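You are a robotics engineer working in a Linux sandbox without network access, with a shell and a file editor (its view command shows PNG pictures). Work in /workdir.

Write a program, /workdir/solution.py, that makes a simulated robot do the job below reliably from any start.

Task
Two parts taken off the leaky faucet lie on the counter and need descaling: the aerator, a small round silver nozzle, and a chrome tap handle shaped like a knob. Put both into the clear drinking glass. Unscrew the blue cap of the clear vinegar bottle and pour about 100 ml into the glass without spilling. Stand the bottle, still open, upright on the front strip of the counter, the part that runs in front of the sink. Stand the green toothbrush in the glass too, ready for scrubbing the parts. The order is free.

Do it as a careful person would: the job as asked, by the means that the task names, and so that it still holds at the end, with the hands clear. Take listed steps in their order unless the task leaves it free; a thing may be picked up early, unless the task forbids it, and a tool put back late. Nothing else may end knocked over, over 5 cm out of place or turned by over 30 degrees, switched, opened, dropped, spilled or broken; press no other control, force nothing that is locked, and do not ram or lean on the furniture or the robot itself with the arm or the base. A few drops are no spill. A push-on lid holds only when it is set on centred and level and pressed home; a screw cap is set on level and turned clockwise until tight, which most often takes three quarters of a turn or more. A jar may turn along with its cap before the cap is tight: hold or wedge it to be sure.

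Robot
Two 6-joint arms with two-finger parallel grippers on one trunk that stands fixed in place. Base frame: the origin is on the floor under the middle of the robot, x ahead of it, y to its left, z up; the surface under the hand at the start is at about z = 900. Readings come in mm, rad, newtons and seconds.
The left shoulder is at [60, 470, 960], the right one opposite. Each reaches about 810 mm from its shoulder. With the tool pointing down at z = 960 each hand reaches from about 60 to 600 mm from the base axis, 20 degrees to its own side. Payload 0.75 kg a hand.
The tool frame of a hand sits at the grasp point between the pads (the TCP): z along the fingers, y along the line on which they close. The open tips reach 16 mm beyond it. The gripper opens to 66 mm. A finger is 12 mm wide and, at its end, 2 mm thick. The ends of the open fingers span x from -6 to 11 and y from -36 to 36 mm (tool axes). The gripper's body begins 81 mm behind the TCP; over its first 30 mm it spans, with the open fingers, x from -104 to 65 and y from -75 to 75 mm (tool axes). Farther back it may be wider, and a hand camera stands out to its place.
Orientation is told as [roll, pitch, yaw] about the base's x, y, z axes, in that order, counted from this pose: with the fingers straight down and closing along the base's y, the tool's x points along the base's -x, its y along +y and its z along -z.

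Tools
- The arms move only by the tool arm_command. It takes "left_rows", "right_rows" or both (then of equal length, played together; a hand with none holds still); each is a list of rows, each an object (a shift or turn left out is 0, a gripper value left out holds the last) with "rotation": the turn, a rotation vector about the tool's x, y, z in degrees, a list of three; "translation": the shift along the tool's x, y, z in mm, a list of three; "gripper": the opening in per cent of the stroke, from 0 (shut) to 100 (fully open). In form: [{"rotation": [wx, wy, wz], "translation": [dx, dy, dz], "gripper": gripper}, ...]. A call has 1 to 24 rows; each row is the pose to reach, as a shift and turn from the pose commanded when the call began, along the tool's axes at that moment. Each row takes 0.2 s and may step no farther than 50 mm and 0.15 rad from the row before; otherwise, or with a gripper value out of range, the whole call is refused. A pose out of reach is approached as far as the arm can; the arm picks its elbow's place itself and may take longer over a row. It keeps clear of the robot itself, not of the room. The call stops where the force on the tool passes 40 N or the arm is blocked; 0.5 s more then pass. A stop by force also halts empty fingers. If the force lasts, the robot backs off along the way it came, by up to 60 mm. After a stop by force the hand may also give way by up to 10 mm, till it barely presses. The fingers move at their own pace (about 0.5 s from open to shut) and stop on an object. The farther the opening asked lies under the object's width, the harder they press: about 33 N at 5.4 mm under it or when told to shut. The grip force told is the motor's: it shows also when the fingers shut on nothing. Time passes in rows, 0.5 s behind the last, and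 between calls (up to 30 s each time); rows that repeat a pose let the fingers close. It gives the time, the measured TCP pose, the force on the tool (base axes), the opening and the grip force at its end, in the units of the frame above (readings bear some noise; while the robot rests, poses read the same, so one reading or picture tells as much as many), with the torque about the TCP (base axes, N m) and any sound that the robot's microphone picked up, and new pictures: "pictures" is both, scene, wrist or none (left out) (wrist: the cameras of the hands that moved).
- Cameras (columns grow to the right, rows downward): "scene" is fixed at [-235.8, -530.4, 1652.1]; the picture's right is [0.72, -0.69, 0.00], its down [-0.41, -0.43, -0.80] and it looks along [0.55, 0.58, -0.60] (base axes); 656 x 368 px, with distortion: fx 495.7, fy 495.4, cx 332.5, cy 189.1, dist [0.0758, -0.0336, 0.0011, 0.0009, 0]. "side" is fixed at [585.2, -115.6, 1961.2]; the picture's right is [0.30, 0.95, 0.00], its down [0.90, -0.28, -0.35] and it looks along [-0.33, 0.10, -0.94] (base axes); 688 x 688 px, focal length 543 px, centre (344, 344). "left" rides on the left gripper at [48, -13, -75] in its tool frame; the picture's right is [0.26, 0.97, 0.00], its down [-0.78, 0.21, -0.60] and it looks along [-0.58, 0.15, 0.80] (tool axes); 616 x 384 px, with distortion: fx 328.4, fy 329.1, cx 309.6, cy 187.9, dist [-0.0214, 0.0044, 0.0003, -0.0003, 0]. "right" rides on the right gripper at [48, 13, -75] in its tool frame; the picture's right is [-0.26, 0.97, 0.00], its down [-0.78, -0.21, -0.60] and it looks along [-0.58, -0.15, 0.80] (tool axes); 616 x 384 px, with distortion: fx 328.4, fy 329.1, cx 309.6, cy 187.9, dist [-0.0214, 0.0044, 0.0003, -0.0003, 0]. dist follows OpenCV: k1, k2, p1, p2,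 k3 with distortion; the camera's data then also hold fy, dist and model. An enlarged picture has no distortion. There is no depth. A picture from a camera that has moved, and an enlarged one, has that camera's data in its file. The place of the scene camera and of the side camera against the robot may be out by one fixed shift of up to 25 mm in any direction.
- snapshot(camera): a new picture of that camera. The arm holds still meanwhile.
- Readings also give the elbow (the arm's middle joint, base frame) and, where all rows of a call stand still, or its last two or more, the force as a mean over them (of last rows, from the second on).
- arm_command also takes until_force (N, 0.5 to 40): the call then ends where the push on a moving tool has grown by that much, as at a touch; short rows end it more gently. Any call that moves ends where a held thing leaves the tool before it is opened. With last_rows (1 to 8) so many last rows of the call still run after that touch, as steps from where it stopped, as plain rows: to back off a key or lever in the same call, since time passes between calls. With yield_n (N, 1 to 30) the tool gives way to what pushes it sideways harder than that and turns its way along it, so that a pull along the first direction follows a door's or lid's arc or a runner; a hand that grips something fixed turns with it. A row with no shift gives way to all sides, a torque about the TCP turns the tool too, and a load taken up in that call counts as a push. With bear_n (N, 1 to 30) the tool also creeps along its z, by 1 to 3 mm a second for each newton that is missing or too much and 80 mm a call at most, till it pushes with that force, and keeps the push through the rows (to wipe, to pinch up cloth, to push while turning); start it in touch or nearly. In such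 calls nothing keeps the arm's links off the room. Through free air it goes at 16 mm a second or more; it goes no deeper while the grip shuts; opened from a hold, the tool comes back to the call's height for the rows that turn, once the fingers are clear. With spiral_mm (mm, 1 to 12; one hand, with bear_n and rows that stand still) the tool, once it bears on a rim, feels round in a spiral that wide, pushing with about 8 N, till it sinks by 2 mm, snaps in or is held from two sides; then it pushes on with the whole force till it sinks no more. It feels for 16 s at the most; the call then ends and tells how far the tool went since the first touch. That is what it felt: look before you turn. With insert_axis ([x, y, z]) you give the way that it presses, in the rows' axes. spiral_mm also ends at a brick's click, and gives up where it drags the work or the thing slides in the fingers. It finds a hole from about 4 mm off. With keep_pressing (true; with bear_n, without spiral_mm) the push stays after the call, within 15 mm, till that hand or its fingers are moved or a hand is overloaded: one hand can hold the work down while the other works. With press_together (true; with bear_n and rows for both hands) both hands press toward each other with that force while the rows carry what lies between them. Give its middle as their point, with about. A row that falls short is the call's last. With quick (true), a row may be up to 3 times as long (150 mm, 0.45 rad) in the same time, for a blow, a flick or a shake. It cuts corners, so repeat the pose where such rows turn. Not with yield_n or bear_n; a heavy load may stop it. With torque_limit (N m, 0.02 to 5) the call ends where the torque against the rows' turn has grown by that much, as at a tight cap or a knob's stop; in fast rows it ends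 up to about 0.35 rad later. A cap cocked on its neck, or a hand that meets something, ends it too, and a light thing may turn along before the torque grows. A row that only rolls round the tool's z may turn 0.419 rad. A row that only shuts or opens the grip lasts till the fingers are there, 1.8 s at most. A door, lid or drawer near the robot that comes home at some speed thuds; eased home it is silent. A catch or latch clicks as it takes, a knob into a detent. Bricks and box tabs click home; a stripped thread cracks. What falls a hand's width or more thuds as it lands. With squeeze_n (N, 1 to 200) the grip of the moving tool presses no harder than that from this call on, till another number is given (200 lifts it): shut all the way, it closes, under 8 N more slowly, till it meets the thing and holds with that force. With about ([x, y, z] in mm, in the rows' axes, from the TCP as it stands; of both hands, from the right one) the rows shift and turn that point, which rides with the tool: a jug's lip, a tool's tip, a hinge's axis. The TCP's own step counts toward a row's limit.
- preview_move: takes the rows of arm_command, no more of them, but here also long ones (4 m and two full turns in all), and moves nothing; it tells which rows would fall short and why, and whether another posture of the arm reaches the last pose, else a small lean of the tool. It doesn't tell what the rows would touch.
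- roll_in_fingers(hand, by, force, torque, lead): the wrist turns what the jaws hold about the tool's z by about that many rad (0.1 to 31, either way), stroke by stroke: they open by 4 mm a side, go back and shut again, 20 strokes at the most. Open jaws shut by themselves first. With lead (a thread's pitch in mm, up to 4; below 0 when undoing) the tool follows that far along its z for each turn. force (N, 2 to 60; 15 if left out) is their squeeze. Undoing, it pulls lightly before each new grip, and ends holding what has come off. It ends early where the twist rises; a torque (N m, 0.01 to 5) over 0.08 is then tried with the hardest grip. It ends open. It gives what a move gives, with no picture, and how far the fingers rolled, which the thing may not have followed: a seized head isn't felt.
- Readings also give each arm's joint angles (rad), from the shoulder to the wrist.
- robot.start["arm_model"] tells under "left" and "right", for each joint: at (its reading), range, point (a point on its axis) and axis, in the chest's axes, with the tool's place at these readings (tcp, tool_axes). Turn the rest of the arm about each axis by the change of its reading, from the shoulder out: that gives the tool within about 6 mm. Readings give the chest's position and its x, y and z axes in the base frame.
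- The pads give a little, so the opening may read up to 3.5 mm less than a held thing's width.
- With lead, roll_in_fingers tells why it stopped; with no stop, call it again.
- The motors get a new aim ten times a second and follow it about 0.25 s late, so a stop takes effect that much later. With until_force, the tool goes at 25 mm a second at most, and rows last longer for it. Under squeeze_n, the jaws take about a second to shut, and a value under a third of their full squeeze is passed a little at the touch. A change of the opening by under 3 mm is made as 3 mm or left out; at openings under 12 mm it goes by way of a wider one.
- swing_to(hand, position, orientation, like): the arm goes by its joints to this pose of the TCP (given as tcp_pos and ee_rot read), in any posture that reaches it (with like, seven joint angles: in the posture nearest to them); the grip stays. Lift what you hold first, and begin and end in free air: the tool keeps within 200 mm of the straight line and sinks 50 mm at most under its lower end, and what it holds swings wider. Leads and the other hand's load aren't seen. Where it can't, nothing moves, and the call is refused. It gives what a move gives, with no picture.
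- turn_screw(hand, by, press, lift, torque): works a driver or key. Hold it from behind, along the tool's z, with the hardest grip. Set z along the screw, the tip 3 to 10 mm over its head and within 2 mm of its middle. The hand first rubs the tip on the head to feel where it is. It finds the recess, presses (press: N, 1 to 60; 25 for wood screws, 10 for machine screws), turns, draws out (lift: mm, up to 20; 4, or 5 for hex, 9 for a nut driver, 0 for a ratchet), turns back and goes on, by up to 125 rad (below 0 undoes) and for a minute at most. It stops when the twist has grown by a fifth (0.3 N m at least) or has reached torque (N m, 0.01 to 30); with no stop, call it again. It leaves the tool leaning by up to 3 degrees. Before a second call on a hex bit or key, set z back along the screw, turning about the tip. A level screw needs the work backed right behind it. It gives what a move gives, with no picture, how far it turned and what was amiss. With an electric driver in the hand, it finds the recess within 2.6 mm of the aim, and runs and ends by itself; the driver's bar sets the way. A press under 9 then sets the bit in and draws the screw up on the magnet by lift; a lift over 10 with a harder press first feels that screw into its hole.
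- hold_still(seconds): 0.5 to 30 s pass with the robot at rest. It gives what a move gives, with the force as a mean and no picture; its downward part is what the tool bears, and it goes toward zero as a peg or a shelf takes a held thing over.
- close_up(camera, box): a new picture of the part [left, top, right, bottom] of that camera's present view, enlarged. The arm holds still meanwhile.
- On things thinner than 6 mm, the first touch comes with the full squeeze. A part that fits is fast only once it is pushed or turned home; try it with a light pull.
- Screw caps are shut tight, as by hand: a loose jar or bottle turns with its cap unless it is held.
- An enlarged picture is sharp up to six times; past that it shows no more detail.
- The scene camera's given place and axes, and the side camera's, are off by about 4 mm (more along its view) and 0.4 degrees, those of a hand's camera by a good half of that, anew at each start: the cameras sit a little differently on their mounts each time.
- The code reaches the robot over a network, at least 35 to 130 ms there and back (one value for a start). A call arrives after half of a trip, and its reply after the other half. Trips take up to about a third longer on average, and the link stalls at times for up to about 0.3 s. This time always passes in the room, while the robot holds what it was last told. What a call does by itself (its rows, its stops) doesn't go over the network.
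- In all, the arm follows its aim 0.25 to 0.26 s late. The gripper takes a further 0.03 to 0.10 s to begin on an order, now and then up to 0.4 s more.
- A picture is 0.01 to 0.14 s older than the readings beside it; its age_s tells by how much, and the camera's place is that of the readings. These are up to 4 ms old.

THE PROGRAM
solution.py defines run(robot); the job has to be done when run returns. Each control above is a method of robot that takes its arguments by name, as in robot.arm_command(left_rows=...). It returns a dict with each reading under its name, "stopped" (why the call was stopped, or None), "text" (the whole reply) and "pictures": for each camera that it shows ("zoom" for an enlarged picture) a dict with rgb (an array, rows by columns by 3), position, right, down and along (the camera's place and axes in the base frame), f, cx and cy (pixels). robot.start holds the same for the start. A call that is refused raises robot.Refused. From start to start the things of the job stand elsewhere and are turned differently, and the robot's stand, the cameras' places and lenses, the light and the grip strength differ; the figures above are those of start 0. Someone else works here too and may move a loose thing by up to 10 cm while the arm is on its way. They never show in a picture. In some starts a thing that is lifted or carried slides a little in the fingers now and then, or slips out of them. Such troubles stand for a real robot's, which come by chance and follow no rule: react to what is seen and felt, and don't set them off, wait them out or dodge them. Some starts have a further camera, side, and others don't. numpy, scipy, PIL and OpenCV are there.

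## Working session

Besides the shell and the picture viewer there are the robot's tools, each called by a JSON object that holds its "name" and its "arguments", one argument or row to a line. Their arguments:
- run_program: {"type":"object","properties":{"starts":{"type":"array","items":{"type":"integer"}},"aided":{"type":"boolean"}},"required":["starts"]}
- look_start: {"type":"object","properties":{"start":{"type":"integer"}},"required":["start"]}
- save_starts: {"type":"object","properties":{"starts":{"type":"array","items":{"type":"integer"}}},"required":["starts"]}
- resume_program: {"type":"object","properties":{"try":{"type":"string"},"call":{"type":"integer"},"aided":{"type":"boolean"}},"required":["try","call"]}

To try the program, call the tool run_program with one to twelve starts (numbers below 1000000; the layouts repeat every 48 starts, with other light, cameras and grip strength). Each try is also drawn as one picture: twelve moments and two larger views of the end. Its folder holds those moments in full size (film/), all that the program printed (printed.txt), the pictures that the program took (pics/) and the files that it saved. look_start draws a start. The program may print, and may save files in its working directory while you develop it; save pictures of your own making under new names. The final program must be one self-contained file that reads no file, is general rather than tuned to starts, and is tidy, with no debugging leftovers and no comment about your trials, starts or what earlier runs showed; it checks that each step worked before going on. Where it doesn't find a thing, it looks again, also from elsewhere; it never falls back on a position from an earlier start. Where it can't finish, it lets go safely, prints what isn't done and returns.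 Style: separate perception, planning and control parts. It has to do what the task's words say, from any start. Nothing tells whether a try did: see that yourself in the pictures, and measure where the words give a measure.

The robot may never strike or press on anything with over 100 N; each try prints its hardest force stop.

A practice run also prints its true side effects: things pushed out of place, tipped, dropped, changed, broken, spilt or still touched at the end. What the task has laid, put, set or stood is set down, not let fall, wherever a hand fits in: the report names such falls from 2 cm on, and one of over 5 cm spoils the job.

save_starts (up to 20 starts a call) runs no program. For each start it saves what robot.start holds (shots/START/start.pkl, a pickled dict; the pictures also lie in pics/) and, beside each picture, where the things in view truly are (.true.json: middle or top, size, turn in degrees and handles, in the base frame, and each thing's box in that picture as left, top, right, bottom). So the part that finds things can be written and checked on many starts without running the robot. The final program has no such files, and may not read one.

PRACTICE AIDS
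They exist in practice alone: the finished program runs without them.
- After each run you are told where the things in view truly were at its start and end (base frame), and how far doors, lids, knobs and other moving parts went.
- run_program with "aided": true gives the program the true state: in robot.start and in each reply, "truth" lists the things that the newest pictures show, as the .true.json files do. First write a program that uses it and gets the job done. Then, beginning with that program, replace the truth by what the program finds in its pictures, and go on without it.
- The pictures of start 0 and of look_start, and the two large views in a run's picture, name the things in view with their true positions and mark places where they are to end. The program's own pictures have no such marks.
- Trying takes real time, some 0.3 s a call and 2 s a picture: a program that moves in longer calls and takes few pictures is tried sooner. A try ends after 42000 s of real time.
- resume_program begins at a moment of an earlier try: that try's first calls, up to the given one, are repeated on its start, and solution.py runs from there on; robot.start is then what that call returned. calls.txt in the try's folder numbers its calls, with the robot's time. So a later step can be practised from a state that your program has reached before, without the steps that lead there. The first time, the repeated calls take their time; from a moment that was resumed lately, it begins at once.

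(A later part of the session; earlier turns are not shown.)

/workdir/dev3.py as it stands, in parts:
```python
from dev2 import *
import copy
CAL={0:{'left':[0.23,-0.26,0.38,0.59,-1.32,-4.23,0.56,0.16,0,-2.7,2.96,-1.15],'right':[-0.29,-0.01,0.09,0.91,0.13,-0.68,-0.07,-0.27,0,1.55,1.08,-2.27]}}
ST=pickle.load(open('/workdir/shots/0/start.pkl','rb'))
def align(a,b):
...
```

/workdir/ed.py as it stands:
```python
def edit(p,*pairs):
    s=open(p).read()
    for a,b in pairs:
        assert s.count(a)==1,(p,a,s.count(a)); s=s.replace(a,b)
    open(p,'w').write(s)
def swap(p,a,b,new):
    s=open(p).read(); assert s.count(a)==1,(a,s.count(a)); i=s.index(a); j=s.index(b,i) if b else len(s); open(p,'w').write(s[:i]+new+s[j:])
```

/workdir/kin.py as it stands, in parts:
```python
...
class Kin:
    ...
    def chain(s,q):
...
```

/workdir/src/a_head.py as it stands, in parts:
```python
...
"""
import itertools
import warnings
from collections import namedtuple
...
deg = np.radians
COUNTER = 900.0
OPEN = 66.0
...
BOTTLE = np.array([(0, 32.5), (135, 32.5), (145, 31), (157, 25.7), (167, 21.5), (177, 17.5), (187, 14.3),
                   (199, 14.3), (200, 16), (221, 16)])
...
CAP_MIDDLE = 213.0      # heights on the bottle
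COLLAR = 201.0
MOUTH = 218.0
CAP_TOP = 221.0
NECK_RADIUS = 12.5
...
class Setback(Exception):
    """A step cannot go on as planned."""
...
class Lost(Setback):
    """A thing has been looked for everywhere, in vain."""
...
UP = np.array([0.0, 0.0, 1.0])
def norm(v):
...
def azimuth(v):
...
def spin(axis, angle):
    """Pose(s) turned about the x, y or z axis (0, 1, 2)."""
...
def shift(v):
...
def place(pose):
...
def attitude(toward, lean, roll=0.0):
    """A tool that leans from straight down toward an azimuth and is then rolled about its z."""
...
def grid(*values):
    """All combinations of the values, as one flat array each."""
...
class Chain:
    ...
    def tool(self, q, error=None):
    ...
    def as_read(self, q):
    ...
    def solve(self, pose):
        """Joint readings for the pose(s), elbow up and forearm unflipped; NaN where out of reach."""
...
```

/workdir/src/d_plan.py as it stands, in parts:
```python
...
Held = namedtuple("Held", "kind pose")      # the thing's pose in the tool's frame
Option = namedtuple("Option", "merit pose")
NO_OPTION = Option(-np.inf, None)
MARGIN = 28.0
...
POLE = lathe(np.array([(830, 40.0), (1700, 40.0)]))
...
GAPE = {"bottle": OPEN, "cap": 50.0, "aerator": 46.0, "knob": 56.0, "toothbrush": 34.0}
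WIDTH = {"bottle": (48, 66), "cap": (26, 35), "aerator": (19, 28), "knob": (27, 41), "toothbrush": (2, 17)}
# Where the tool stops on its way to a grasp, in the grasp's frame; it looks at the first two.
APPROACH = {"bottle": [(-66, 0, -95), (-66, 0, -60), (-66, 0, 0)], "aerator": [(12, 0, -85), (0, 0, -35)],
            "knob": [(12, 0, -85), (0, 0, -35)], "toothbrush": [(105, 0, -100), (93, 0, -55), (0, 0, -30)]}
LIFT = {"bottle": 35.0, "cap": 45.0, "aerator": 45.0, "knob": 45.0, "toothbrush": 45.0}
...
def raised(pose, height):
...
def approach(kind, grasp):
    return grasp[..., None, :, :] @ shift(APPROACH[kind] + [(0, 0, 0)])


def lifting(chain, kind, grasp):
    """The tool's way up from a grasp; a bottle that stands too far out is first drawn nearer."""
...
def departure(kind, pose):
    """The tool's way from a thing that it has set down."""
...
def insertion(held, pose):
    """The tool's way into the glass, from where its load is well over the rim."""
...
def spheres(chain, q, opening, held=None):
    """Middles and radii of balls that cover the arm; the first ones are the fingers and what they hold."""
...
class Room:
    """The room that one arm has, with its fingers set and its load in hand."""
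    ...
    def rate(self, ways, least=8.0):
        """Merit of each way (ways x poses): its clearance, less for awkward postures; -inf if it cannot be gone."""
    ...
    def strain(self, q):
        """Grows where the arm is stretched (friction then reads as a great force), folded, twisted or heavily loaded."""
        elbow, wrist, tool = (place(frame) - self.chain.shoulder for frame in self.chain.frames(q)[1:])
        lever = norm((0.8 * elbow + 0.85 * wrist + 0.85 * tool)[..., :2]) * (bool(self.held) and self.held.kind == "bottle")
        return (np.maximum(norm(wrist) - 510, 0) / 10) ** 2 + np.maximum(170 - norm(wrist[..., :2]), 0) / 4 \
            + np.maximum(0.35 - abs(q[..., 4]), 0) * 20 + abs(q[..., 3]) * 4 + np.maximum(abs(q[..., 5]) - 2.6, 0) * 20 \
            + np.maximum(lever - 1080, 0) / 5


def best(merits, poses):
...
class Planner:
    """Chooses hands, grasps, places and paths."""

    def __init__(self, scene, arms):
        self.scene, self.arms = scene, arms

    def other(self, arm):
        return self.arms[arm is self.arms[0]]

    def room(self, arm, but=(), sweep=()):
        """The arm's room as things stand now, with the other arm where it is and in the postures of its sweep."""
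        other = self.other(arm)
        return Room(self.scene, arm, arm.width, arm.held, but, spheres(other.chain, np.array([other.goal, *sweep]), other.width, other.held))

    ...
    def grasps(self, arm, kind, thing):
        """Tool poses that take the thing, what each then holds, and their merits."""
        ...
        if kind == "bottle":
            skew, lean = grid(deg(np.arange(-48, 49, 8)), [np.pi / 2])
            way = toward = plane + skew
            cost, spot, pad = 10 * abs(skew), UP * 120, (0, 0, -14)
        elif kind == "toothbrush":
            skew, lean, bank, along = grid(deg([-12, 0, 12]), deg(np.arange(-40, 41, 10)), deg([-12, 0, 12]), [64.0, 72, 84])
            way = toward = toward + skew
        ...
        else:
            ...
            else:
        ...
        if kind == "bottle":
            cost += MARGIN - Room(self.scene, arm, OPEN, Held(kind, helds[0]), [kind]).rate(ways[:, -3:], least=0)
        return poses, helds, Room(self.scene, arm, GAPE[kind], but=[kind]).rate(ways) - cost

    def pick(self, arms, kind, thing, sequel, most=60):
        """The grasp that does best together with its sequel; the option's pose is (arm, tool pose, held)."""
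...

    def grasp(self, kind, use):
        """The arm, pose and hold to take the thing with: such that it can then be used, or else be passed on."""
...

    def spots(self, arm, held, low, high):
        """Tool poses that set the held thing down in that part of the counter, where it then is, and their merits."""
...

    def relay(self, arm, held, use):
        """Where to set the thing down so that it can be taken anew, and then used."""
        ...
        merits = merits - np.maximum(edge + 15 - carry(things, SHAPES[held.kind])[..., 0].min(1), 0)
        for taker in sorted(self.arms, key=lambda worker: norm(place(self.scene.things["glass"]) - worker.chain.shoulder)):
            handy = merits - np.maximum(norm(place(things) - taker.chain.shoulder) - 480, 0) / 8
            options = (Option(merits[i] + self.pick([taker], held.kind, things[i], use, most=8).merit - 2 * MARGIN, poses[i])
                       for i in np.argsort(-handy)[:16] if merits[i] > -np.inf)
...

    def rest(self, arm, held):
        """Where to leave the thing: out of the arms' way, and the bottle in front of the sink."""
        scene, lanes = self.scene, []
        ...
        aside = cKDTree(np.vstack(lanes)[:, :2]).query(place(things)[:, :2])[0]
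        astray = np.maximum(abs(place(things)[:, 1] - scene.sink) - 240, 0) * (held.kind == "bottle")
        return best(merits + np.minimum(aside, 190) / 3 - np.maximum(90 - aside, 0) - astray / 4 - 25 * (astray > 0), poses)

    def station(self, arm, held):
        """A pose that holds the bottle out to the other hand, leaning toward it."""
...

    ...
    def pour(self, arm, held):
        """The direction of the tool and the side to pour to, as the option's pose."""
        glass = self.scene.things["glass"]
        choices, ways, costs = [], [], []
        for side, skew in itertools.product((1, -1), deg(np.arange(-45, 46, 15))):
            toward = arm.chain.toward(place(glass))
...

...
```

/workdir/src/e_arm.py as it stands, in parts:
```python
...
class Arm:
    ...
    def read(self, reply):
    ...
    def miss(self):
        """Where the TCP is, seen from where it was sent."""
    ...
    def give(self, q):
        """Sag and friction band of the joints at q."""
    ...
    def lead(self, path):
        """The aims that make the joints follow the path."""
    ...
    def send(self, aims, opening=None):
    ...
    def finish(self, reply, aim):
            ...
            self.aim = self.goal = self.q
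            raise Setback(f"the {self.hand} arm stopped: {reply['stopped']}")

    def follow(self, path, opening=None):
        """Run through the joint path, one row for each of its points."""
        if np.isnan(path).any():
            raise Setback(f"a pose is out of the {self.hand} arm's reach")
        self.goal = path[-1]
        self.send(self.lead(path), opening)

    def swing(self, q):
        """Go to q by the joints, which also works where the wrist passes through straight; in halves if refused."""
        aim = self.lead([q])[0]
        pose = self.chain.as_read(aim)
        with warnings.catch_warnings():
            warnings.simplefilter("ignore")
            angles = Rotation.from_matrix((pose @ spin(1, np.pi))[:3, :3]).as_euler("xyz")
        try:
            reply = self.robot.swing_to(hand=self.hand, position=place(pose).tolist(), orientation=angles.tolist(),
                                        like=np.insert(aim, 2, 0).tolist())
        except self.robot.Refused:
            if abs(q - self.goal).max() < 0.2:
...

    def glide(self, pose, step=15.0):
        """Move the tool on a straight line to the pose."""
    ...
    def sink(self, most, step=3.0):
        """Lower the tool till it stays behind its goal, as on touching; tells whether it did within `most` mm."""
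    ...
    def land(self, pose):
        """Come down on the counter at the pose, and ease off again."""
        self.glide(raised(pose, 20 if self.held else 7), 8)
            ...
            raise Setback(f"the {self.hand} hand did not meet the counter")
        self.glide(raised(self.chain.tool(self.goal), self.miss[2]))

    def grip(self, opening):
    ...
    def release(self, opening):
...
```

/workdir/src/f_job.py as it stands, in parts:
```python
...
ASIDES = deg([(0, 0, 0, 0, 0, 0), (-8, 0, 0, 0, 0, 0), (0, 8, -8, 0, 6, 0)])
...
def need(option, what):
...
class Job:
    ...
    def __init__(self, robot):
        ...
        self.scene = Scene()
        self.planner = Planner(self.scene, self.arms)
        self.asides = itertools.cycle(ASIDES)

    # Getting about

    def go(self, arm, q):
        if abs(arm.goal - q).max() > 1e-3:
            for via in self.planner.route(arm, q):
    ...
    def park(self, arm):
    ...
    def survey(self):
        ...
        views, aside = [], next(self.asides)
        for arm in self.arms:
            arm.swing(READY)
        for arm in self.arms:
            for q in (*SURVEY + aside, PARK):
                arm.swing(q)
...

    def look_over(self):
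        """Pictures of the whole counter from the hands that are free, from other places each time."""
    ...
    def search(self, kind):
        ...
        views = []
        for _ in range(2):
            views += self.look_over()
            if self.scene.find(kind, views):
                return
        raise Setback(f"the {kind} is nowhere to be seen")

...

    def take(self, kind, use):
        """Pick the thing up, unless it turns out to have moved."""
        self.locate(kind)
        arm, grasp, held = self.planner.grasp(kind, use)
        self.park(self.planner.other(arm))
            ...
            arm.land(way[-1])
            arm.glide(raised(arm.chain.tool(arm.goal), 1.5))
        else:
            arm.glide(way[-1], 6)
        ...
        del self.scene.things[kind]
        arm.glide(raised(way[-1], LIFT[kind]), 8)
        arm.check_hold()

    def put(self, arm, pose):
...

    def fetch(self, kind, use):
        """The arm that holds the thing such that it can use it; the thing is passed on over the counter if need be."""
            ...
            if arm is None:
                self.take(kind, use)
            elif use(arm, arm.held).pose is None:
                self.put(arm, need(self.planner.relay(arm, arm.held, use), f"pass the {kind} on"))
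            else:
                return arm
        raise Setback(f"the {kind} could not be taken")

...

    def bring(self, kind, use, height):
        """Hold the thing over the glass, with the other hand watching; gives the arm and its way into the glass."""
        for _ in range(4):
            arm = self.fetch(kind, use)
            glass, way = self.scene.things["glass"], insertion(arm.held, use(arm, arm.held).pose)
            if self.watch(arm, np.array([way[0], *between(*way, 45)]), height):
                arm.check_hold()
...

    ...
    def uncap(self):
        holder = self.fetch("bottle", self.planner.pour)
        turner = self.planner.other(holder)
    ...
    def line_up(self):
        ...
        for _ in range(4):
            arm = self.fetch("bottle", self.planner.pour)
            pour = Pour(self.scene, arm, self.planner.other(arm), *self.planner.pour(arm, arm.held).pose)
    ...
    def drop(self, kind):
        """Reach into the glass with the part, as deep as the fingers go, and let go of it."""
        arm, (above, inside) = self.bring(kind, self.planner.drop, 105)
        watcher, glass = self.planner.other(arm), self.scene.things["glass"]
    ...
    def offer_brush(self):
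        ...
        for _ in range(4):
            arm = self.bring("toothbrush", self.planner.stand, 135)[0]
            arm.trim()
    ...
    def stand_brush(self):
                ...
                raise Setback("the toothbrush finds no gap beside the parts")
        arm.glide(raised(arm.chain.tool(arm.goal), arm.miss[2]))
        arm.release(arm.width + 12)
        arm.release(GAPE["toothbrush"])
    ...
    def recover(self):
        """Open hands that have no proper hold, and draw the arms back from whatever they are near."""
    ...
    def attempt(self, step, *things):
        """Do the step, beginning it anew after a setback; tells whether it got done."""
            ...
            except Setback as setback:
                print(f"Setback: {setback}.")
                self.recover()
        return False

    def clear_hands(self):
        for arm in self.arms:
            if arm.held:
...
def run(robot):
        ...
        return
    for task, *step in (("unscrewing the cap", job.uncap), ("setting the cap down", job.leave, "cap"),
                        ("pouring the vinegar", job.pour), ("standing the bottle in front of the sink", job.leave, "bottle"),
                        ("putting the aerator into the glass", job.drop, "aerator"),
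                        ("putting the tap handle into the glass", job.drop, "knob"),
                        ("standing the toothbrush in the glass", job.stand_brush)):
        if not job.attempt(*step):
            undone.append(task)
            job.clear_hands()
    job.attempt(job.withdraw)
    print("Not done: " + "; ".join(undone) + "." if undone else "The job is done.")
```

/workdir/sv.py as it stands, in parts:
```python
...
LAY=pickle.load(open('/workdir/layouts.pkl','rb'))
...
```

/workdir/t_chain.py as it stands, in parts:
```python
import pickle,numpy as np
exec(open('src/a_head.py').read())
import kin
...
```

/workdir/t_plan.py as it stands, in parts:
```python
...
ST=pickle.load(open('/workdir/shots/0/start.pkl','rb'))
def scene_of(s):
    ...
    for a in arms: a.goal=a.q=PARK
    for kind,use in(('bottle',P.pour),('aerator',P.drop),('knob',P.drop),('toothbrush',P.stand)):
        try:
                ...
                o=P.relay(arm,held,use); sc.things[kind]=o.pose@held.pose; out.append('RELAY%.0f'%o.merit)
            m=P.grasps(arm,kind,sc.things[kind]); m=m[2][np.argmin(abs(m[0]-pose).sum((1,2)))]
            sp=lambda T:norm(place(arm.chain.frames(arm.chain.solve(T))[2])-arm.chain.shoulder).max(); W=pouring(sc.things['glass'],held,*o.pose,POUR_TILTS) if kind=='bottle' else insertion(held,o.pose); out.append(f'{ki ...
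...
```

```bash
cd /workdir; python - <<'E'
from ed import *
edit('src/a_head.py',
('''COLLAR = 201.0
''','''COLLAR = 201.0
NECK = 190.0
'''))
edit('src/d_plan.py',
('''WIDTH = {"bottle": (48, 66),''','''WIDTH = {"bottle": (24, 66),'''),
('''APPROACH = {"bottle": [(-66, 0, -95), (-66, 0, -60), (-66, 0, 0)], "aerator"''','''APPROACH = {"bottle": [(0, 0, -95), (0, 0, -60), (0, 0, 0)], "aerator"'''),
('''    return grasp[..., None, :, :] @ shift(APPROACH[kind] + [(0, 0, 0)])
''','''    """The tool's way to a grasp. The bottle fills the open hand, which therefore comes in at its neck."""
    way = grasp[..., None, :, :] @ shift(APPROACH[kind] + [(0, 0, 0)])
    if kind == "bottle":
        way[..., :-1, 2, 3] = np.maximum(way[..., :-1, 2, 3], COUNTER + NECK)
    return way
'''),
('''(np.maximum(norm(wrist) - 510, 0) / 10) ** 2''','''(np.maximum(norm(wrist) - 520, 0) / 9) ** 2'''),
('''            skew, lean = grid(deg(np.arange(-48, 49, 8)), [np.pi / 2])
            way = toward = plane + skew
            cost, spot, pad = 10 * abs(skew), UP * 120, (0, 0, -14)
''','''            skew, lean, height = grid(deg(np.arange(-48, 49, 8)), [np.pi / 2], [120, NECK + 3])
            way = toward = plane + skew
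            cost, spot, pad = 10 * abs(skew) + 12 * (height > NECK), UP * height[:, None], np.outer(height < NECK, [0, 0, -14])
'''),
('''            cost += MARGIN - Room(self.scene, arm, OPEN, Held(kind, helds[0]), [kind]).rate(ways[:, -3:], least=0)
''','''            for i, held in enumerate(helds):
                cost[i] += MARGIN - Room(self.scene, arm, OPEN, Held(kind, held), [kind]).rate(ways[i, None, -3:], least=0)[0]
'''),
('''        glass = self.scene.things["glass"]
        choices, ways, costs = [], [], []
''','''        if norm(place(held.pose)) > NECK - 20:
            return NO_OPTION
        glass = self.scene.things["glass"]
        choices, ways, costs = [], [], []
'''))
swap('src/d_plan.py','    def grasp(self, kind, use):','    def spots(','''    def use(self, arm, held):
        """How the thing is put to use from this hold."""
        return {"bottle": self.pour, "toothbrush": self.stand}.get(held.kind, self.drop)(arm, held)

    def grasp(self, arms, kind, thing):
        """The arm, pose and hold to take the thing with: such that it can then be used, or else be passed on."""
        choice = self.pick(arms, kind, thing, self.use)
        if choice.merit < 5:
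            choice = max(choice, self.pick(arms, kind, thing, self.relay, most=6), key=lambda option: option.merit)
        if not choice.pose:
            raise Setback(f"no hand can take the {kind}")
        return choice.pose

    def detour(self, arm, held):
        """The pose to set the thing down at, if it is better taken anew; None if it is to be used from this hold."""
        direct = self.use(arm, held).merit
        relay = self.relay(arm, held) if direct < -15 else NO_OPTION
        if max(direct, relay.merit) == -np.inf:
            raise Setback(f"the {held.kind} cannot be brought to the glass")
        return relay.pose if relay.merit > direct else None

''')
edit('src/d_plan.py',
('def relay(self, arm, held, use):','def relay(self, arm, held):'),
('things[i], use, most=8).merit - 2 * MARGIN, poses[i])','things[i], self.use, most=8).merit - 3 * MARGIN, poses[i])'),
('''    def rest(self, arm, held):
''','''    def needs(self):
        """Middles and radii of balls that cover the arms at the work that is still to be done."""
        ways = []
        for kind in self.scene.things.keys() & {"aerator", "knob", "toothbrush"}:
            thing = self.scene.things[kind]
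            with suppress(Setback):
                for _ in range(2):
                    arm, grasp, held = self.grasp(self.arms, kind, thing)
                    spot = self.detour(arm, held)
                    ways += [(arm, held, approach(kind, grasp))]
                    ways += [(arm, held, insertion(held, self.use(arm, held).pose) if spot is None else departure(kind, spot))]
                    if spot is None:
                        break
                    thing = spot @ held.pose
        balls = [spheres(arm.chain, q, OPEN, held) for arm, held, way in ways for q in arm.chain.solve(way)]
        return [np.concatenate(column) for column in zip(*balls, (POLE, np.zeros(len(POLE))))]

    def rest(self, arm, held):
'''),
('''        astray = np.maximum(abs(place(things)[:, 1] - scene.sink) - 240, 0) * (held.kind == "bottle")
        return best(merits + np.minimum(aside, 190) / 3 - np.maximum(90 - aside, 0) - astray / 4 - 25 * (astray > 0), poses)
''','''        merits += np.minimum(aside, 190) / 3 - np.maximum(90 - aside, 0)
        if held.kind == "bottle":
            middles, radii = self.needs()
            gaps = np.min([cdist(place(things) + UP * height, middles) - radii - radius for height, radius in BOTTLE], (0, 2))
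            astray = np.maximum(abs(place(things)[:, 1] - scene.sink) - 240, 0)
            merits -= 3 * np.maximum(50 - gaps, 0) + astray / 4 + 25 * (astray > 0)
        return best(merits, poses)
'''))
edit('src/e_arm.py',
('''            raise Setback(f"the {self.hand} arm stopped: {reply['stopped']}")
''','''            raise Setback(f"the {self.hand} arm stopped: {reply['stopped']}")
        if any("out of reach" in key for key in reply):
            self.aim = self.goal = self.q
            with suppress(self.robot.Refused):
                self.read(self.swing_to(self.aim))
            raise Setback(f"the {self.hand} arm fell short of a pose")
'''),
('''        aim = self.lead([q])[0]
        pose = self.chain.as_read(aim)
        with warnings.catch_warnings():
            warnings.simplefilter("ignore")
            angles = Rotation.from_matrix((pose @ spin(1, np.pi))[:3, :3]).as_euler("xyz")
        try:
            reply = self.robot.swing_to(hand=self.hand, position=place(pose).tolist(), orientation=angles.tolist(),
                                        like=np.insert(aim, 2, 0).tolist())
''','''        aim = self.lead([q])[0]
        try:
            reply = self.swing_to(aim)
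'''),
('''    def swing(self, q):
''','''    def swing_to(self, aim):
        pose = self.chain.as_read(aim)
        with warnings.catch_warnings():
            warnings.simplefilter("ignore")
            angles = Rotation.from_matrix((pose @ spin(1, np.pi))[:3, :3]).as_euler("xyz")
        return self.robot.swing_to(hand=self.hand, position=place(pose).tolist(), orientation=angles.tolist(),
                                   like=np.insert(aim, 2, 0).tolist())

    def swing(self, q):
'''),
('''        """Come down on the counter at the pose, and ease off again."""''','''        """Come down on the counter at the pose."""'''),
('''        self.glide(raised(self.chain.tool(self.goal), self.miss[2]))
''','''        self.relax()

    def relax(self):
        """Stay where the arm has got to, resting lightly on what it has met."""
        sag, friction = self.give(self.q)
        self.goal = self.q
        self.send([self.q - sag + 0.4 * friction * np.sign(sag) * [0, 1, 1, 0, 0, 0]] * 2)
'''))
edit('src/f_job.py',
('''    def take(self, kind, use):''','''    def take(self, kind):'''),
('''self.planner.grasp(kind, use)''','''self.planner.grasp([arm for arm in self.arms if not arm.held], kind, self.scene.things[kind])'''),
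('''            arm.glide(raised(arm.chain.tool(arm.goal), 1.5))
''',''),
('''        arm.glide(raised(way[-1], LIFT[kind]), 8)
''','''        for stage in lifting(arm.chain, kind, arm.chain.tool(arm.goal)):
            arm.glide(stage, 8)
'''),
('''    def fetch(self, kind, use):''','''    def fetch(self, kind):'''),
('''                self.take(kind, use)
            elif use(arm, arm.held).pose is None:
                self.put(arm, need(self.planner.relay(arm, arm.held, use), f"pass the {kind} on"))
            else:
                return arm
''','''                self.take(kind)
                continue
            spot = self.planner.detour(arm, arm.held)
            if spot is None:
                return arm
            self.park(self.planner.other(arm))
            self.put(arm, spot)
'''),
('''    def bring(self, kind, use, height):''','''    def bring(self, kind, height):'''),
('''            arm = self.fetch(kind, use)
            glass, way = self.scene.things["glass"], insertion(arm.held, use(arm, arm.held).pose)
''','''            arm = self.fetch(kind)
            glass, way = self.scene.things["glass"], insertion(arm.held, self.planner.use(arm, arm.held).pose)
'''),
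('holder = self.fetch("bottle", self.planner.pour)','holder = self.fetch("bottle")'),
('arm = self.fetch("bottle", self.planner.pour)','arm = self.fetch("bottle")'),
('self.bring(kind, self.planner.drop, 105)','self.bring(kind, 105)'),
('self.bring("toothbrush", self.planner.stand, 135)','self.bring("toothbrush", 135)'),
('''        arm.glide(raised(arm.chain.tool(arm.goal), arm.miss[2]))
''','''        arm.relax()
'''),
('''        for _ in range(2):
            views += self.look_over()''','''        for _ in ASIDES:
            views += self.look_over()'''),
('raise Setback(f"the {kind} is nowhere to be seen")','raise Lost(f"the {kind} is nowhere to be seen")'),
('''                print(f"Setback: {setback}.")
                self.recover()
''','''                print(f"Setback: {setback}.")
                self.recover()
                if isinstance(setback, Lost):
                    break
'''),
('''        for arm in self.arms:
            if arm.held:
                self.attempt(self.leave, arm.held.kind)
''','''        """Set down what the hands hold; tells whether they are then empty."""
        for arm in self.arms:
            if arm.held and not self.attempt(self.leave, arm.held.kind):
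                self.attempt(self.let_down, arm)
        return not any(arm.held for arm in self.arms)
'''),
('''    def clear_hands(self):
''','''    def let_down(self, arm):
        """Lower what the hand holds onto whatever lies under it, and let go."""
        if arm.held:
            kind = arm.held.kind
            if not arm.sink(place(arm.pose)[2] - COUNTER, 6):
                raise Setback(f"there is nothing under the {kind}")
            arm.relax()
            arm.release(GAPE[kind])

    def clear_hands(self):
'''),
('''    for task, *step in (("unscrewing the cap", job.uncap), ("setting the cap down", job.leave, "cap"),
                        ("pouring the vinegar", job.pour), ("standing the bottle in front of the sink", job.leave, "bottle"),
                        ("putting the aerator into the glass", job.drop, "aerator"),
                        ("putting the tap handle into the glass", job.drop, "knob"),
                        ("standing the toothbrush in the glass", job.stand_brush)):
        if not job.attempt(*step):
            undone.append(task)
            job.clear_hands()
''','''    able = True
    for task, *step in (("unscrewing the cap", job.uncap), ("setting the cap down", job.leave, "cap"),
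                        ("pouring the vinegar", job.pour), ("standing the bottle in front of the sink", job.leave, "bottle"),
                        ("putting the aerator into the glass", job.drop, "aerator"),
                        ("putting the tap handle into the glass", job.drop, "knob"),
                        ("standing the toothbrush in the glass", job.stand_brush)):
        if not (able and job.attempt(*step)):
            undone.append(task)
            able = able and job.clear_hands()
'''))
swap('t_plan.py',"    for kind,use in","            m=P.grasps",'''    for kind in('bottle','aerator','knob','toothbrush'):
        try:
            for i in range(3):
                arm,pose,held=P.grasp(arms,kind,sc.things[kind]); spot=P.detour(arm,held)
                if spot is None: o=P.use(arm,held); break
                sc.things[kind]=spot@held.pose; out.append('RELAY'+arm.hand[0]+'n'*int(norm(place(held.pose))>170))
''')
E
export OMP_NUM_THREADS=1 OPENBLAS_NUM_THREADS=1; (python t_plan.py 9 13 14 15 18 19 20 27 > o0.txt 2>&1 &  python t_plan.py 0 28 32 35 39 40 41 46 47 > o1.txt 2>&1; wait); cat o0.txt o1.txt
```

```text
9  4s bo:l 28/26 s366/485 r542/647 rest79@150 ae:r -48/21 s586/511 kn:r 20/23 s461/523 to:l 22/28 s429/474
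13  2s bo:l 28/9 s415/527 r593/653 rest-60@570 ae:r 18/-9 s418/558 kn:r 11/14 s337/542 to:l 5/27 s524/515
14  10s bo:r 16/27 s457/430 r614/587 rest-10@-540 ae:r 28/18 s473/527 kn:r 17/19 s374/520 RELAYl to:r 18/21 s521/413
15  4s RELAYl bo:r 28/27 s373/450 r549/609 rest18@-420 ae:r 27/16 s482/533 kn:r 22/16 s418/521 to:l 22/17 s488/540
18  16s RELAYl bo:r 28/9 s454/519 r634/672 rest21@-420 ae:r 22/-29 s456/576 kn:r 10/4 s415/549 FAIL no hand can take the toothbrush
19  16s RELAYl bo:r 28/23 s454/390 r634/542 rest16@-30 ae:r -19/21 s553/528 kn:r 19/20 s509/523 RELAYl RELAYl to:r -6/28 s542/524
20  5s bo:r -14/27 s517/430 r678/587 rest38@0 ae:r 27/18 s517/528 kn:r 15/19 s500/520 RELAYl to:r 11/20 s526/520
27  7s bo:r 28/28 s452/407 r633/561 rest57@30 ae:r 27/20 s488/518 kn:r 19/21 s300/517 RELAYl to:r -6/27 s546/529
0  3s bo:l 28/22 s375/485 r552/635 rest-9@480 ae:r 28/20 s392/522 kn:r 15/21 s496/510 to:l 24/21 s476/514
28  3s bo:l 11/24 s418/429 r532/586 rest-3@510 ae:r 26/18 s519/529 kn:r 14/20 s497/500 to:l 5/20 s528/513
32  2s bo:l 28/5 s371/526 r547/651 rest-17@570 ae:r 24/20 s487/517 kn:l 13/4 s504/550 to:l 22/27 s433/519
35  10s bo:l 13/28 s372/420 r504/575 rest24@-90 RELAYr ae:l 27/19 s496/517 kn:l 14/20 s517/531 to:l 26/22 s418/445
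39  19s RELAYl bo:r 28/27 s401/437 r579/595 rest35@120 ae:r 25/18 s478/518 kn:r 20/19 s347/527 RELAYl to:r 8/2 s523/432
40  9s RELAYln bo:l 28/27 s309/321 r480/461 rest76@240 RELAYr ae:l 26/24 s520/527 kn:l 18/20 s495/406 to:l 20/21 s481/333
41  11s RELAYln bo:r 28/21 s449/496 r629/659 rest73@-240 ae:r 18/3 s359/543 kn:r 11/18 s389/529 FAIL no hand can take the toothbrush
46  3s bo:l 13/27 s408/446 r543/605 rest5@360 ae:r 28/19 s402/526 kn:r 18/19 s341/518 to:l 22/24 s511/530
47  3s bo:r 3/27 s514/378 r697/528 rest-5@-480 ae:r 28/21 s496/520 kn:r 20/21 s411/522 to:l 14/19 s449/526
```

```bash
cd /workdir; python - <<'E'
from ed import *
swap('src/d_plan.py','    def needs(self):','    def rest(','''    def prospect(self, kind, pose):
        """How well the things that are yet to go into the glass can be handled, once this one stands there."""
        scene = copy.copy(self.scene)
        scene.things = {**scene.things, kind: pose}
        return sum(max(Planner(scene, self.arms).grasp(self.arms, other, scene.things[other]).merit, -200)
                   for other in scene.things.keys() & {"aerator", "knob", "toothbrush"} - {kind})

''')
swap('src/d_plan.py','''        merits += np.minimum(aside, 190) / 3''','    def station(','''        astray = np.maximum(abs(place(things)[:, 1] - scene.sink) - 240, 0) * (held.kind == "bottle")
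        merits += np.minimum(aside, 190) / 3 - np.maximum(90 - aside, 0) - astray / 4 - 25 * (astray > 0)
        unhindered, options = self.prospect(held.kind, shift(-UP * COUNTER)), [NO_OPTION]
        while len(options) < 12 and merits.max() > max(option.merit for option in options) + 5:
            index = merits.argmax()
            options.append(Option(merits[index] + min(self.prospect(held.kind, things[index]) - unhindered, 0), poses[index]))
            merits[norm(place(things - things[index])) < 55] = -np.inf
        return max(options, key=lambda option: option.merit)

''')
edit('src/d_plan.py',
('''        if not choice.pose:
            raise Setback(f"no hand can take the {kind}")
        return choice.pose
''','''        return choice
'''),
('''        """The arm, pose and hold to take the thing with: such that it can then be used, or else be passed on."""''',
 '''        """The grasp to take the thing with: such that it can then be used, or else be passed on."""'''),
('self.relay, most=6)','self.relay, most=20)'))
edit('src/a_head.py',('import itertools\n','import copy\nimport itertools\n'))
edit('src/f_job.py',('''        arm, grasp, held = self.planner.grasp([arm for arm in self.arms if not arm.held], kind, self.scene.things[kind])
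''','''        free = [arm for arm in self.arms if not arm.held]
        arm, grasp, held = need(self.planner.grasp(free, kind, self.scene.things[kind]), f"take the {kind}")
'''))
edit('t_plan.py',("P.grasp(arms,kind,sc.things[kind]);","need(P.grasp(arms,kind,sc.things[kind]),'take '+kind);"))
E
export OMP_NUM_THREADS=1 OPENBLAS_NUM_THREADS=1; (timeout 550 python t_plan.py 9 13 14 15 18 19 20 27 > o0.txt 2>&1 &  timeout 550 python t_plan.py 0 28 32 35 39 40 41 46 47 > o1.txt 2>&1; wait); cat o0.txt o1.txt
```

```text
9  7s bo:l 28/26 s366/485 r542/647 rest80@150 ae:r -48/21 s586/511 kn:r 20/23 s461/523 to:l 22/28 s429/474
13  8s bo:l 28/9 s415/527 r593/653 rest50@210 ae:r 18/-9 s418/558 kn:r 11/14 s337/542 to:l 11/12 s538/529
14  91s bo:r 16/27 s457/430 r614/587 rest58@-240 ae:r 27/18 s473/527 kn:r 17/17 s374/539 RELAYl to:r 18/15 s521/430
15  6s RELAYl bo:r 28/27 s373/450 r549/609 rest35@30 ae:r 27/16 s482/533 kn:r 16/21 s385/524 to:l 22/-4 s488/558
18  87s RELAYl bo:r 28/9 s454/519 r634/672 rest55@-120 ae:r 20/-29 s462/576 kn:r 10/-3 s415/541 FAIL there is no room to take toothbrush
19  88s RELAYl bo:r 28/23 s454/390 r634/542 rest39@-30 ae:r -19/21 s553/528 kn:r 19/20 s509/523 RELAYl to:r -6/28 s542/524
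20  33s bo:r -14/27 s517/430 r678/587 rest38@0 ae:r 27/18 s517/528 kn:r 15/19 s500/520 RELAYl to:r 11/20 s526/520
27  55s bo:r 28/28 s452/407 r633/561 rest57@30 ae:r 27/20 s488/518 kn:r 19/21 s300/517 RELAYl to:r 4/26 s546/533
0  5s bo:l 28/22 s375/485 r552/635 rest55@180 ae:r 28/20 s392/522 kn:r 15/21 s496/510 to:l 21/18 s503/516
28  4s bo:l 11/24 s418/429 r532/586 rest-1@180 ae:r 26/18 s519/529 kn:r 14/20 s497/500 to:l 5/6 s528/518
32  24s bo:l 28/5 s371/526 r547/651 rest38@240 ae:r 24/20 s487/517 RELAYl kn:r 19/21 s461/528 to:l 22/27 s433/519
35  41s bo:l 13/28 s372/420 r504/575 rest35@240 RELAYr ae:l 25/17 s477/526 kn:l 13/17 s490/516 to:l 21/19 s350/520
39  82s RELAYl bo:r 28/27 s401/437 r579/595 rest37@-30 ae:r 25/18 s478/518 kn:r 20/19 s347/527 RELAYl to:r -14/15 s546/522
40  16s RELAYln bo:l 28/27 s309/321 r480/461 rest76@240 RELAYr ae:l 26/24 s520/527 kn:l 18/20 s495/406 to:l 20/21 s481/333
41  65s RELAYln bo:r 28/21 s449/496 r629/659 rest78@-240 ae:r 18/3 s359/543 kn:r 11/18 s389/529 FAIL there is no room to take toothbrush
46  4s bo:l 13/27 s408/446 r543/605 rest46@120 ae:r 28/19 s402/526 kn:r 18/19 s341/518 to:l 20/24 s511/530
47  6s bo:r 3/27 s514/378 r697/528 rest36@120 ae:r 28/21 s496/520 kn:r 20/21 s411/522 to:l 5/18 s418/535
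```

```bash
cd /workdir; cat > t_g.py <<'E'
from t_plan import *
for s in (18,41):
    sc=scene_of(s); r=types.SimpleNamespace(start=ST); arms=[Arm(r,h) for h in('left','right')]; P=Planner(sc,arms)
    for k,T in sc.things.items(): print(k,place(T),round(np.degrees(azimuth(T[:3,0]))),end=' ')
    print('edge',sc.edge,sc.sink,LAY[s].get('scrubbing brush',{}).get('centre'))
    for k in('bottle','aerator','knob'): del sc.things[k]
    for a in arms:
        poses,helds,m=P.grasps(a,'toothbrush',sc.things['toothbrush']); print(a.hand,(m>-np.inf).sum(),m.max())
        seen=set()
        for i in np.argsort(-m)[:200]:
            h=Held('toothbrush',helds[i]); lean=round(np.degrees(np.arctan2(helds[i][2,0],helds[i][0,0])))
            if m[i]>-np.inf and lean not in seen:
                seen.add(lean); t=time.time(); print('  lean',lean,'m %.0f'%m[i],'use',[round(max(P.use(b,h).merit,-999)) for b in arms],'relay %.0f'%P.relay(a,h).merit,'%.1fs'%(time.time()-t))
    for lean in range(-40,41,10):
        T=shift([72,0,3])@attitude(0.,deg(lean))@shift(-PAD); print(lean,round(max(P.use(arms[1],Held('toothbrush',inv(T))).merit,-999)),end='; ')
    print()
E
python t_g.py
```

```text
bottle [540.  54. 900.] -141 glass [ 644. -103.  900.] -109 toothbrush [473.2 268.  900. ] 63 aerator [ 628. -374.  900.] -122 knob [ 497.1 -131.   900. ] -15 edge 395.0 -150.0 None
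left 202 27.342128919264873
  lean 180 m 27 use [-999, 17] relay -inf 0.7s
  lean 170 m 26 use [-999, 17] relay -inf 0.6s
  lean 160 m 24 use [-999, 10] relay -inf 0.5s
  lean -170 m 23 use [-999, 14] relay -inf 0.8s
  lean 150 m 22 use [-999, -999] relay -inf 0.7s
  lean -160 m 17 use [-999, 9] relay -inf 0.8s
  lean -151 m 13 use [-999, -14] relay -57 0.5s
  lean 151 m 13 use [-999, -999] relay -inf 0.6s
  lean -150 m 9 use [-999, -16] relay -inf 0.9s
  lean 140 m 8 use [-999, -999] relay -101 0.2s
  lean -141 m 2 use [-999, -999] relay -inf 0.0s
  lean -140 m -3 use [-999, -999] relay -83 0.4s
  lean 141 m -4 use [-999, -999] relay -132 0.2s
right 0 -inf
-40 -999; -30 -21; -20 7; -10 13; 0 16; 10 15; 20 8; 30 -999; 40 -999; 
bottle [612.  23. 900.] -33 glass [ 644. -176.  900.] -90 toothbrush [557.1 314.3 900. ] -167 aerator [ 492. -342.  900.] 53 knob [ 509.1 -284.2  900. ] -12 edge 445.0 -100.0 None
left 117 23.509200592737653
  lean -160 m 24 use [-999, 15] relay -inf 0.7s
  lean -150 m 22 use [-999, 11] relay -inf 0.7s
  lean -151 m 14 use [-999, 10] relay -inf 0.7s
  lean -170 m 11 use [-999, 21] relay -inf 0.7s
  lean -140 m 10 use [-999, -17] relay -inf 0.8s
  lean -141 m 1 use [-999, -13] relay -inf 0.0s
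  lean 180 m -3 use [-999, 24] relay -inf 0.7s
  lean 170 m -36 use [-999, 27] relay -inf 0.7s
right 0 -inf
-40 -22; -30 9; -20 13; -10 20; 0 19; 10 16; 20 9; 30 -999; 40 -999; 
```

```bash
cd /workdir; python - <<'E'
from ed import *
swap('src/d_plan.py','    def pick(self','    def use(','''    def pick(self, arms, kind, thing, sequel, enough=999):
        """The grasp that does best together with its sequel; the option's pose is (arm, tool pose, held)."""
        options = [(merit, arm, pose, Held(kind, held)) for arm in arms
                   for pose, held, merit in zip(*self.grasps(arm, kind, thing)) if merit > -np.inf]
        chosen, workable = NO_OPTION, set()
        for merit, arm, pose, held in sorted(options, key=lambda option: -option[0]):
            if merit + MARGIN <= chosen.merit or len(workable) == enough:
                break
            hold = (sequel, arm, *np.round(held.pose[:3, :3] * [4, 4, 20]).ravel(), round(norm(place(held.pose)) / 9))
            if hold not in self.merits:
                self.merits[hold] = sequel(arm, held).merit
            if self.merits[hold] > -np.inf:
                workable.add(hold)
                chosen = max(chosen, Option(merit + self.merits[hold], (arm, pose, held)), key=lambda option: option.merit)
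        return chosen

''')
swap('src/d_plan.py','        for taker in sorted(self.arms','    def prospect(','''        options = [NO_OPTION]
        for taker in sorted(self.arms, key=lambda worker: norm(place(self.scene.things["glass"]) - worker.chain.shoulder)):
            handy = merits - np.maximum(norm(place(things) - taker.chain.shoulder) - 500, 0) / 3
            for i in np.argsort(-handy)[:80]:
                if merits[i] == -np.inf or len(options) > 8:
                    break
                retake = self.pick([taker], held.kind, things[i], self.use)
                if retake.pose:
                    options.append(Option(merits[i] + retake.merit - 3 * MARGIN, poses[i]))
        return max(options, key=lambda option: option.merit)

''')
edit('src/d_plan.py',('self.relay, most=20)','self.relay, enough=6)'),
('''    """Chooses hands, grasps, places and paths."""

    def __init__(self, scene, arms):
        self.scene, self.arms = scene, arms
''','''    """Chooses hands, grasps, places and paths, for the scene as it is now."""

    def __init__(self, scene, arms):
        self.scene, self.arms = scene, arms
        self.merits = {}    # of the holds that have been judged
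'''))
edit('src/f_job.py',('''        self.planner = Planner(self.scene, self.arms)
        self.asides = itertools.cycle(ASIDES)
''','''        self.asides = itertools.cycle(ASIDES)

    @property
    def planner(self):
        return Planner(self.scene, self.arms)
'''))
edit('t_plan.py',("            for i in range(3):\n","            for i in range(3):\n                P=Planner(sc,arms)\n"),("out.append('RELAY'+","out.append('RELAY%.0f'%P.relay(arm,held).merit+"))
E
export OMP_NUM_THREADS=1 OPENBLAS_NUM_THREADS=1; (timeout 550 python t_plan.py 18 14 15 19 20 27 > o0.txt 2>&1 &  timeout 550 python t_plan.py 41 32 35 39 40 > o1.txt 2>&1; wait); cat o0.txt o1.txt
```

```text
18  291s RELAY-19l bo:r 28/9 s454/519 r634/672 rest52@-150 ae:r 19/-29 s478/576 kn:r 10/4 s415/549 RELAY-131l to:r -21/-15 s574/569
14  33s bo:r 16/27 s457/430 r614/587 rest58@-240 ae:r 27/18 s473/527 kn:r 17/17 s374/539 RELAY-31l to:r 18/15 s521/430
15  9s RELAY-1l bo:r 28/27 s373/450 r549/609 rest35@30 ae:r 27/16 s482/533 kn:r 16/21 s385/524 to:l 22/-4 s488/558
41  103s RELAY-13ln bo:r 28/21 s449/496 r629/659 rest78@-240 ae:r 18/3 s359/543 kn:r 11/18 s389/529 RELAY-156l RELAY-14r to:r 22/28 s513/486
32  19s bo:l 28/5 s371/526 r547/651 rest38@240 ae:r 24/20 s487/517 RELAY-16l kn:r 19/21 s461/528 to:l 22/27 s433/519
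35  57s bo:l 13/28 s372/420 r504/575 rest35@240 RELAY-15r ae:l 25/17 s477/526 kn:l 13/17 s490/516 to:l 21/19 s350/520
39  116s RELAY-1l bo:r 28/27 s401/437 r579/595 rest47@-30 ae:r 25/18 s478/518 kn:r 20/19 s347/527 RELAY-68l to:r -27/16 s561/531
40  18s RELAY-1ln bo:l 28/27 s309/321 r480/461 rest76@240 RELAY-8r ae:l 26/24 s520/527 kn:l 18/20 s495/406 to:l 20/21 s481/333
```

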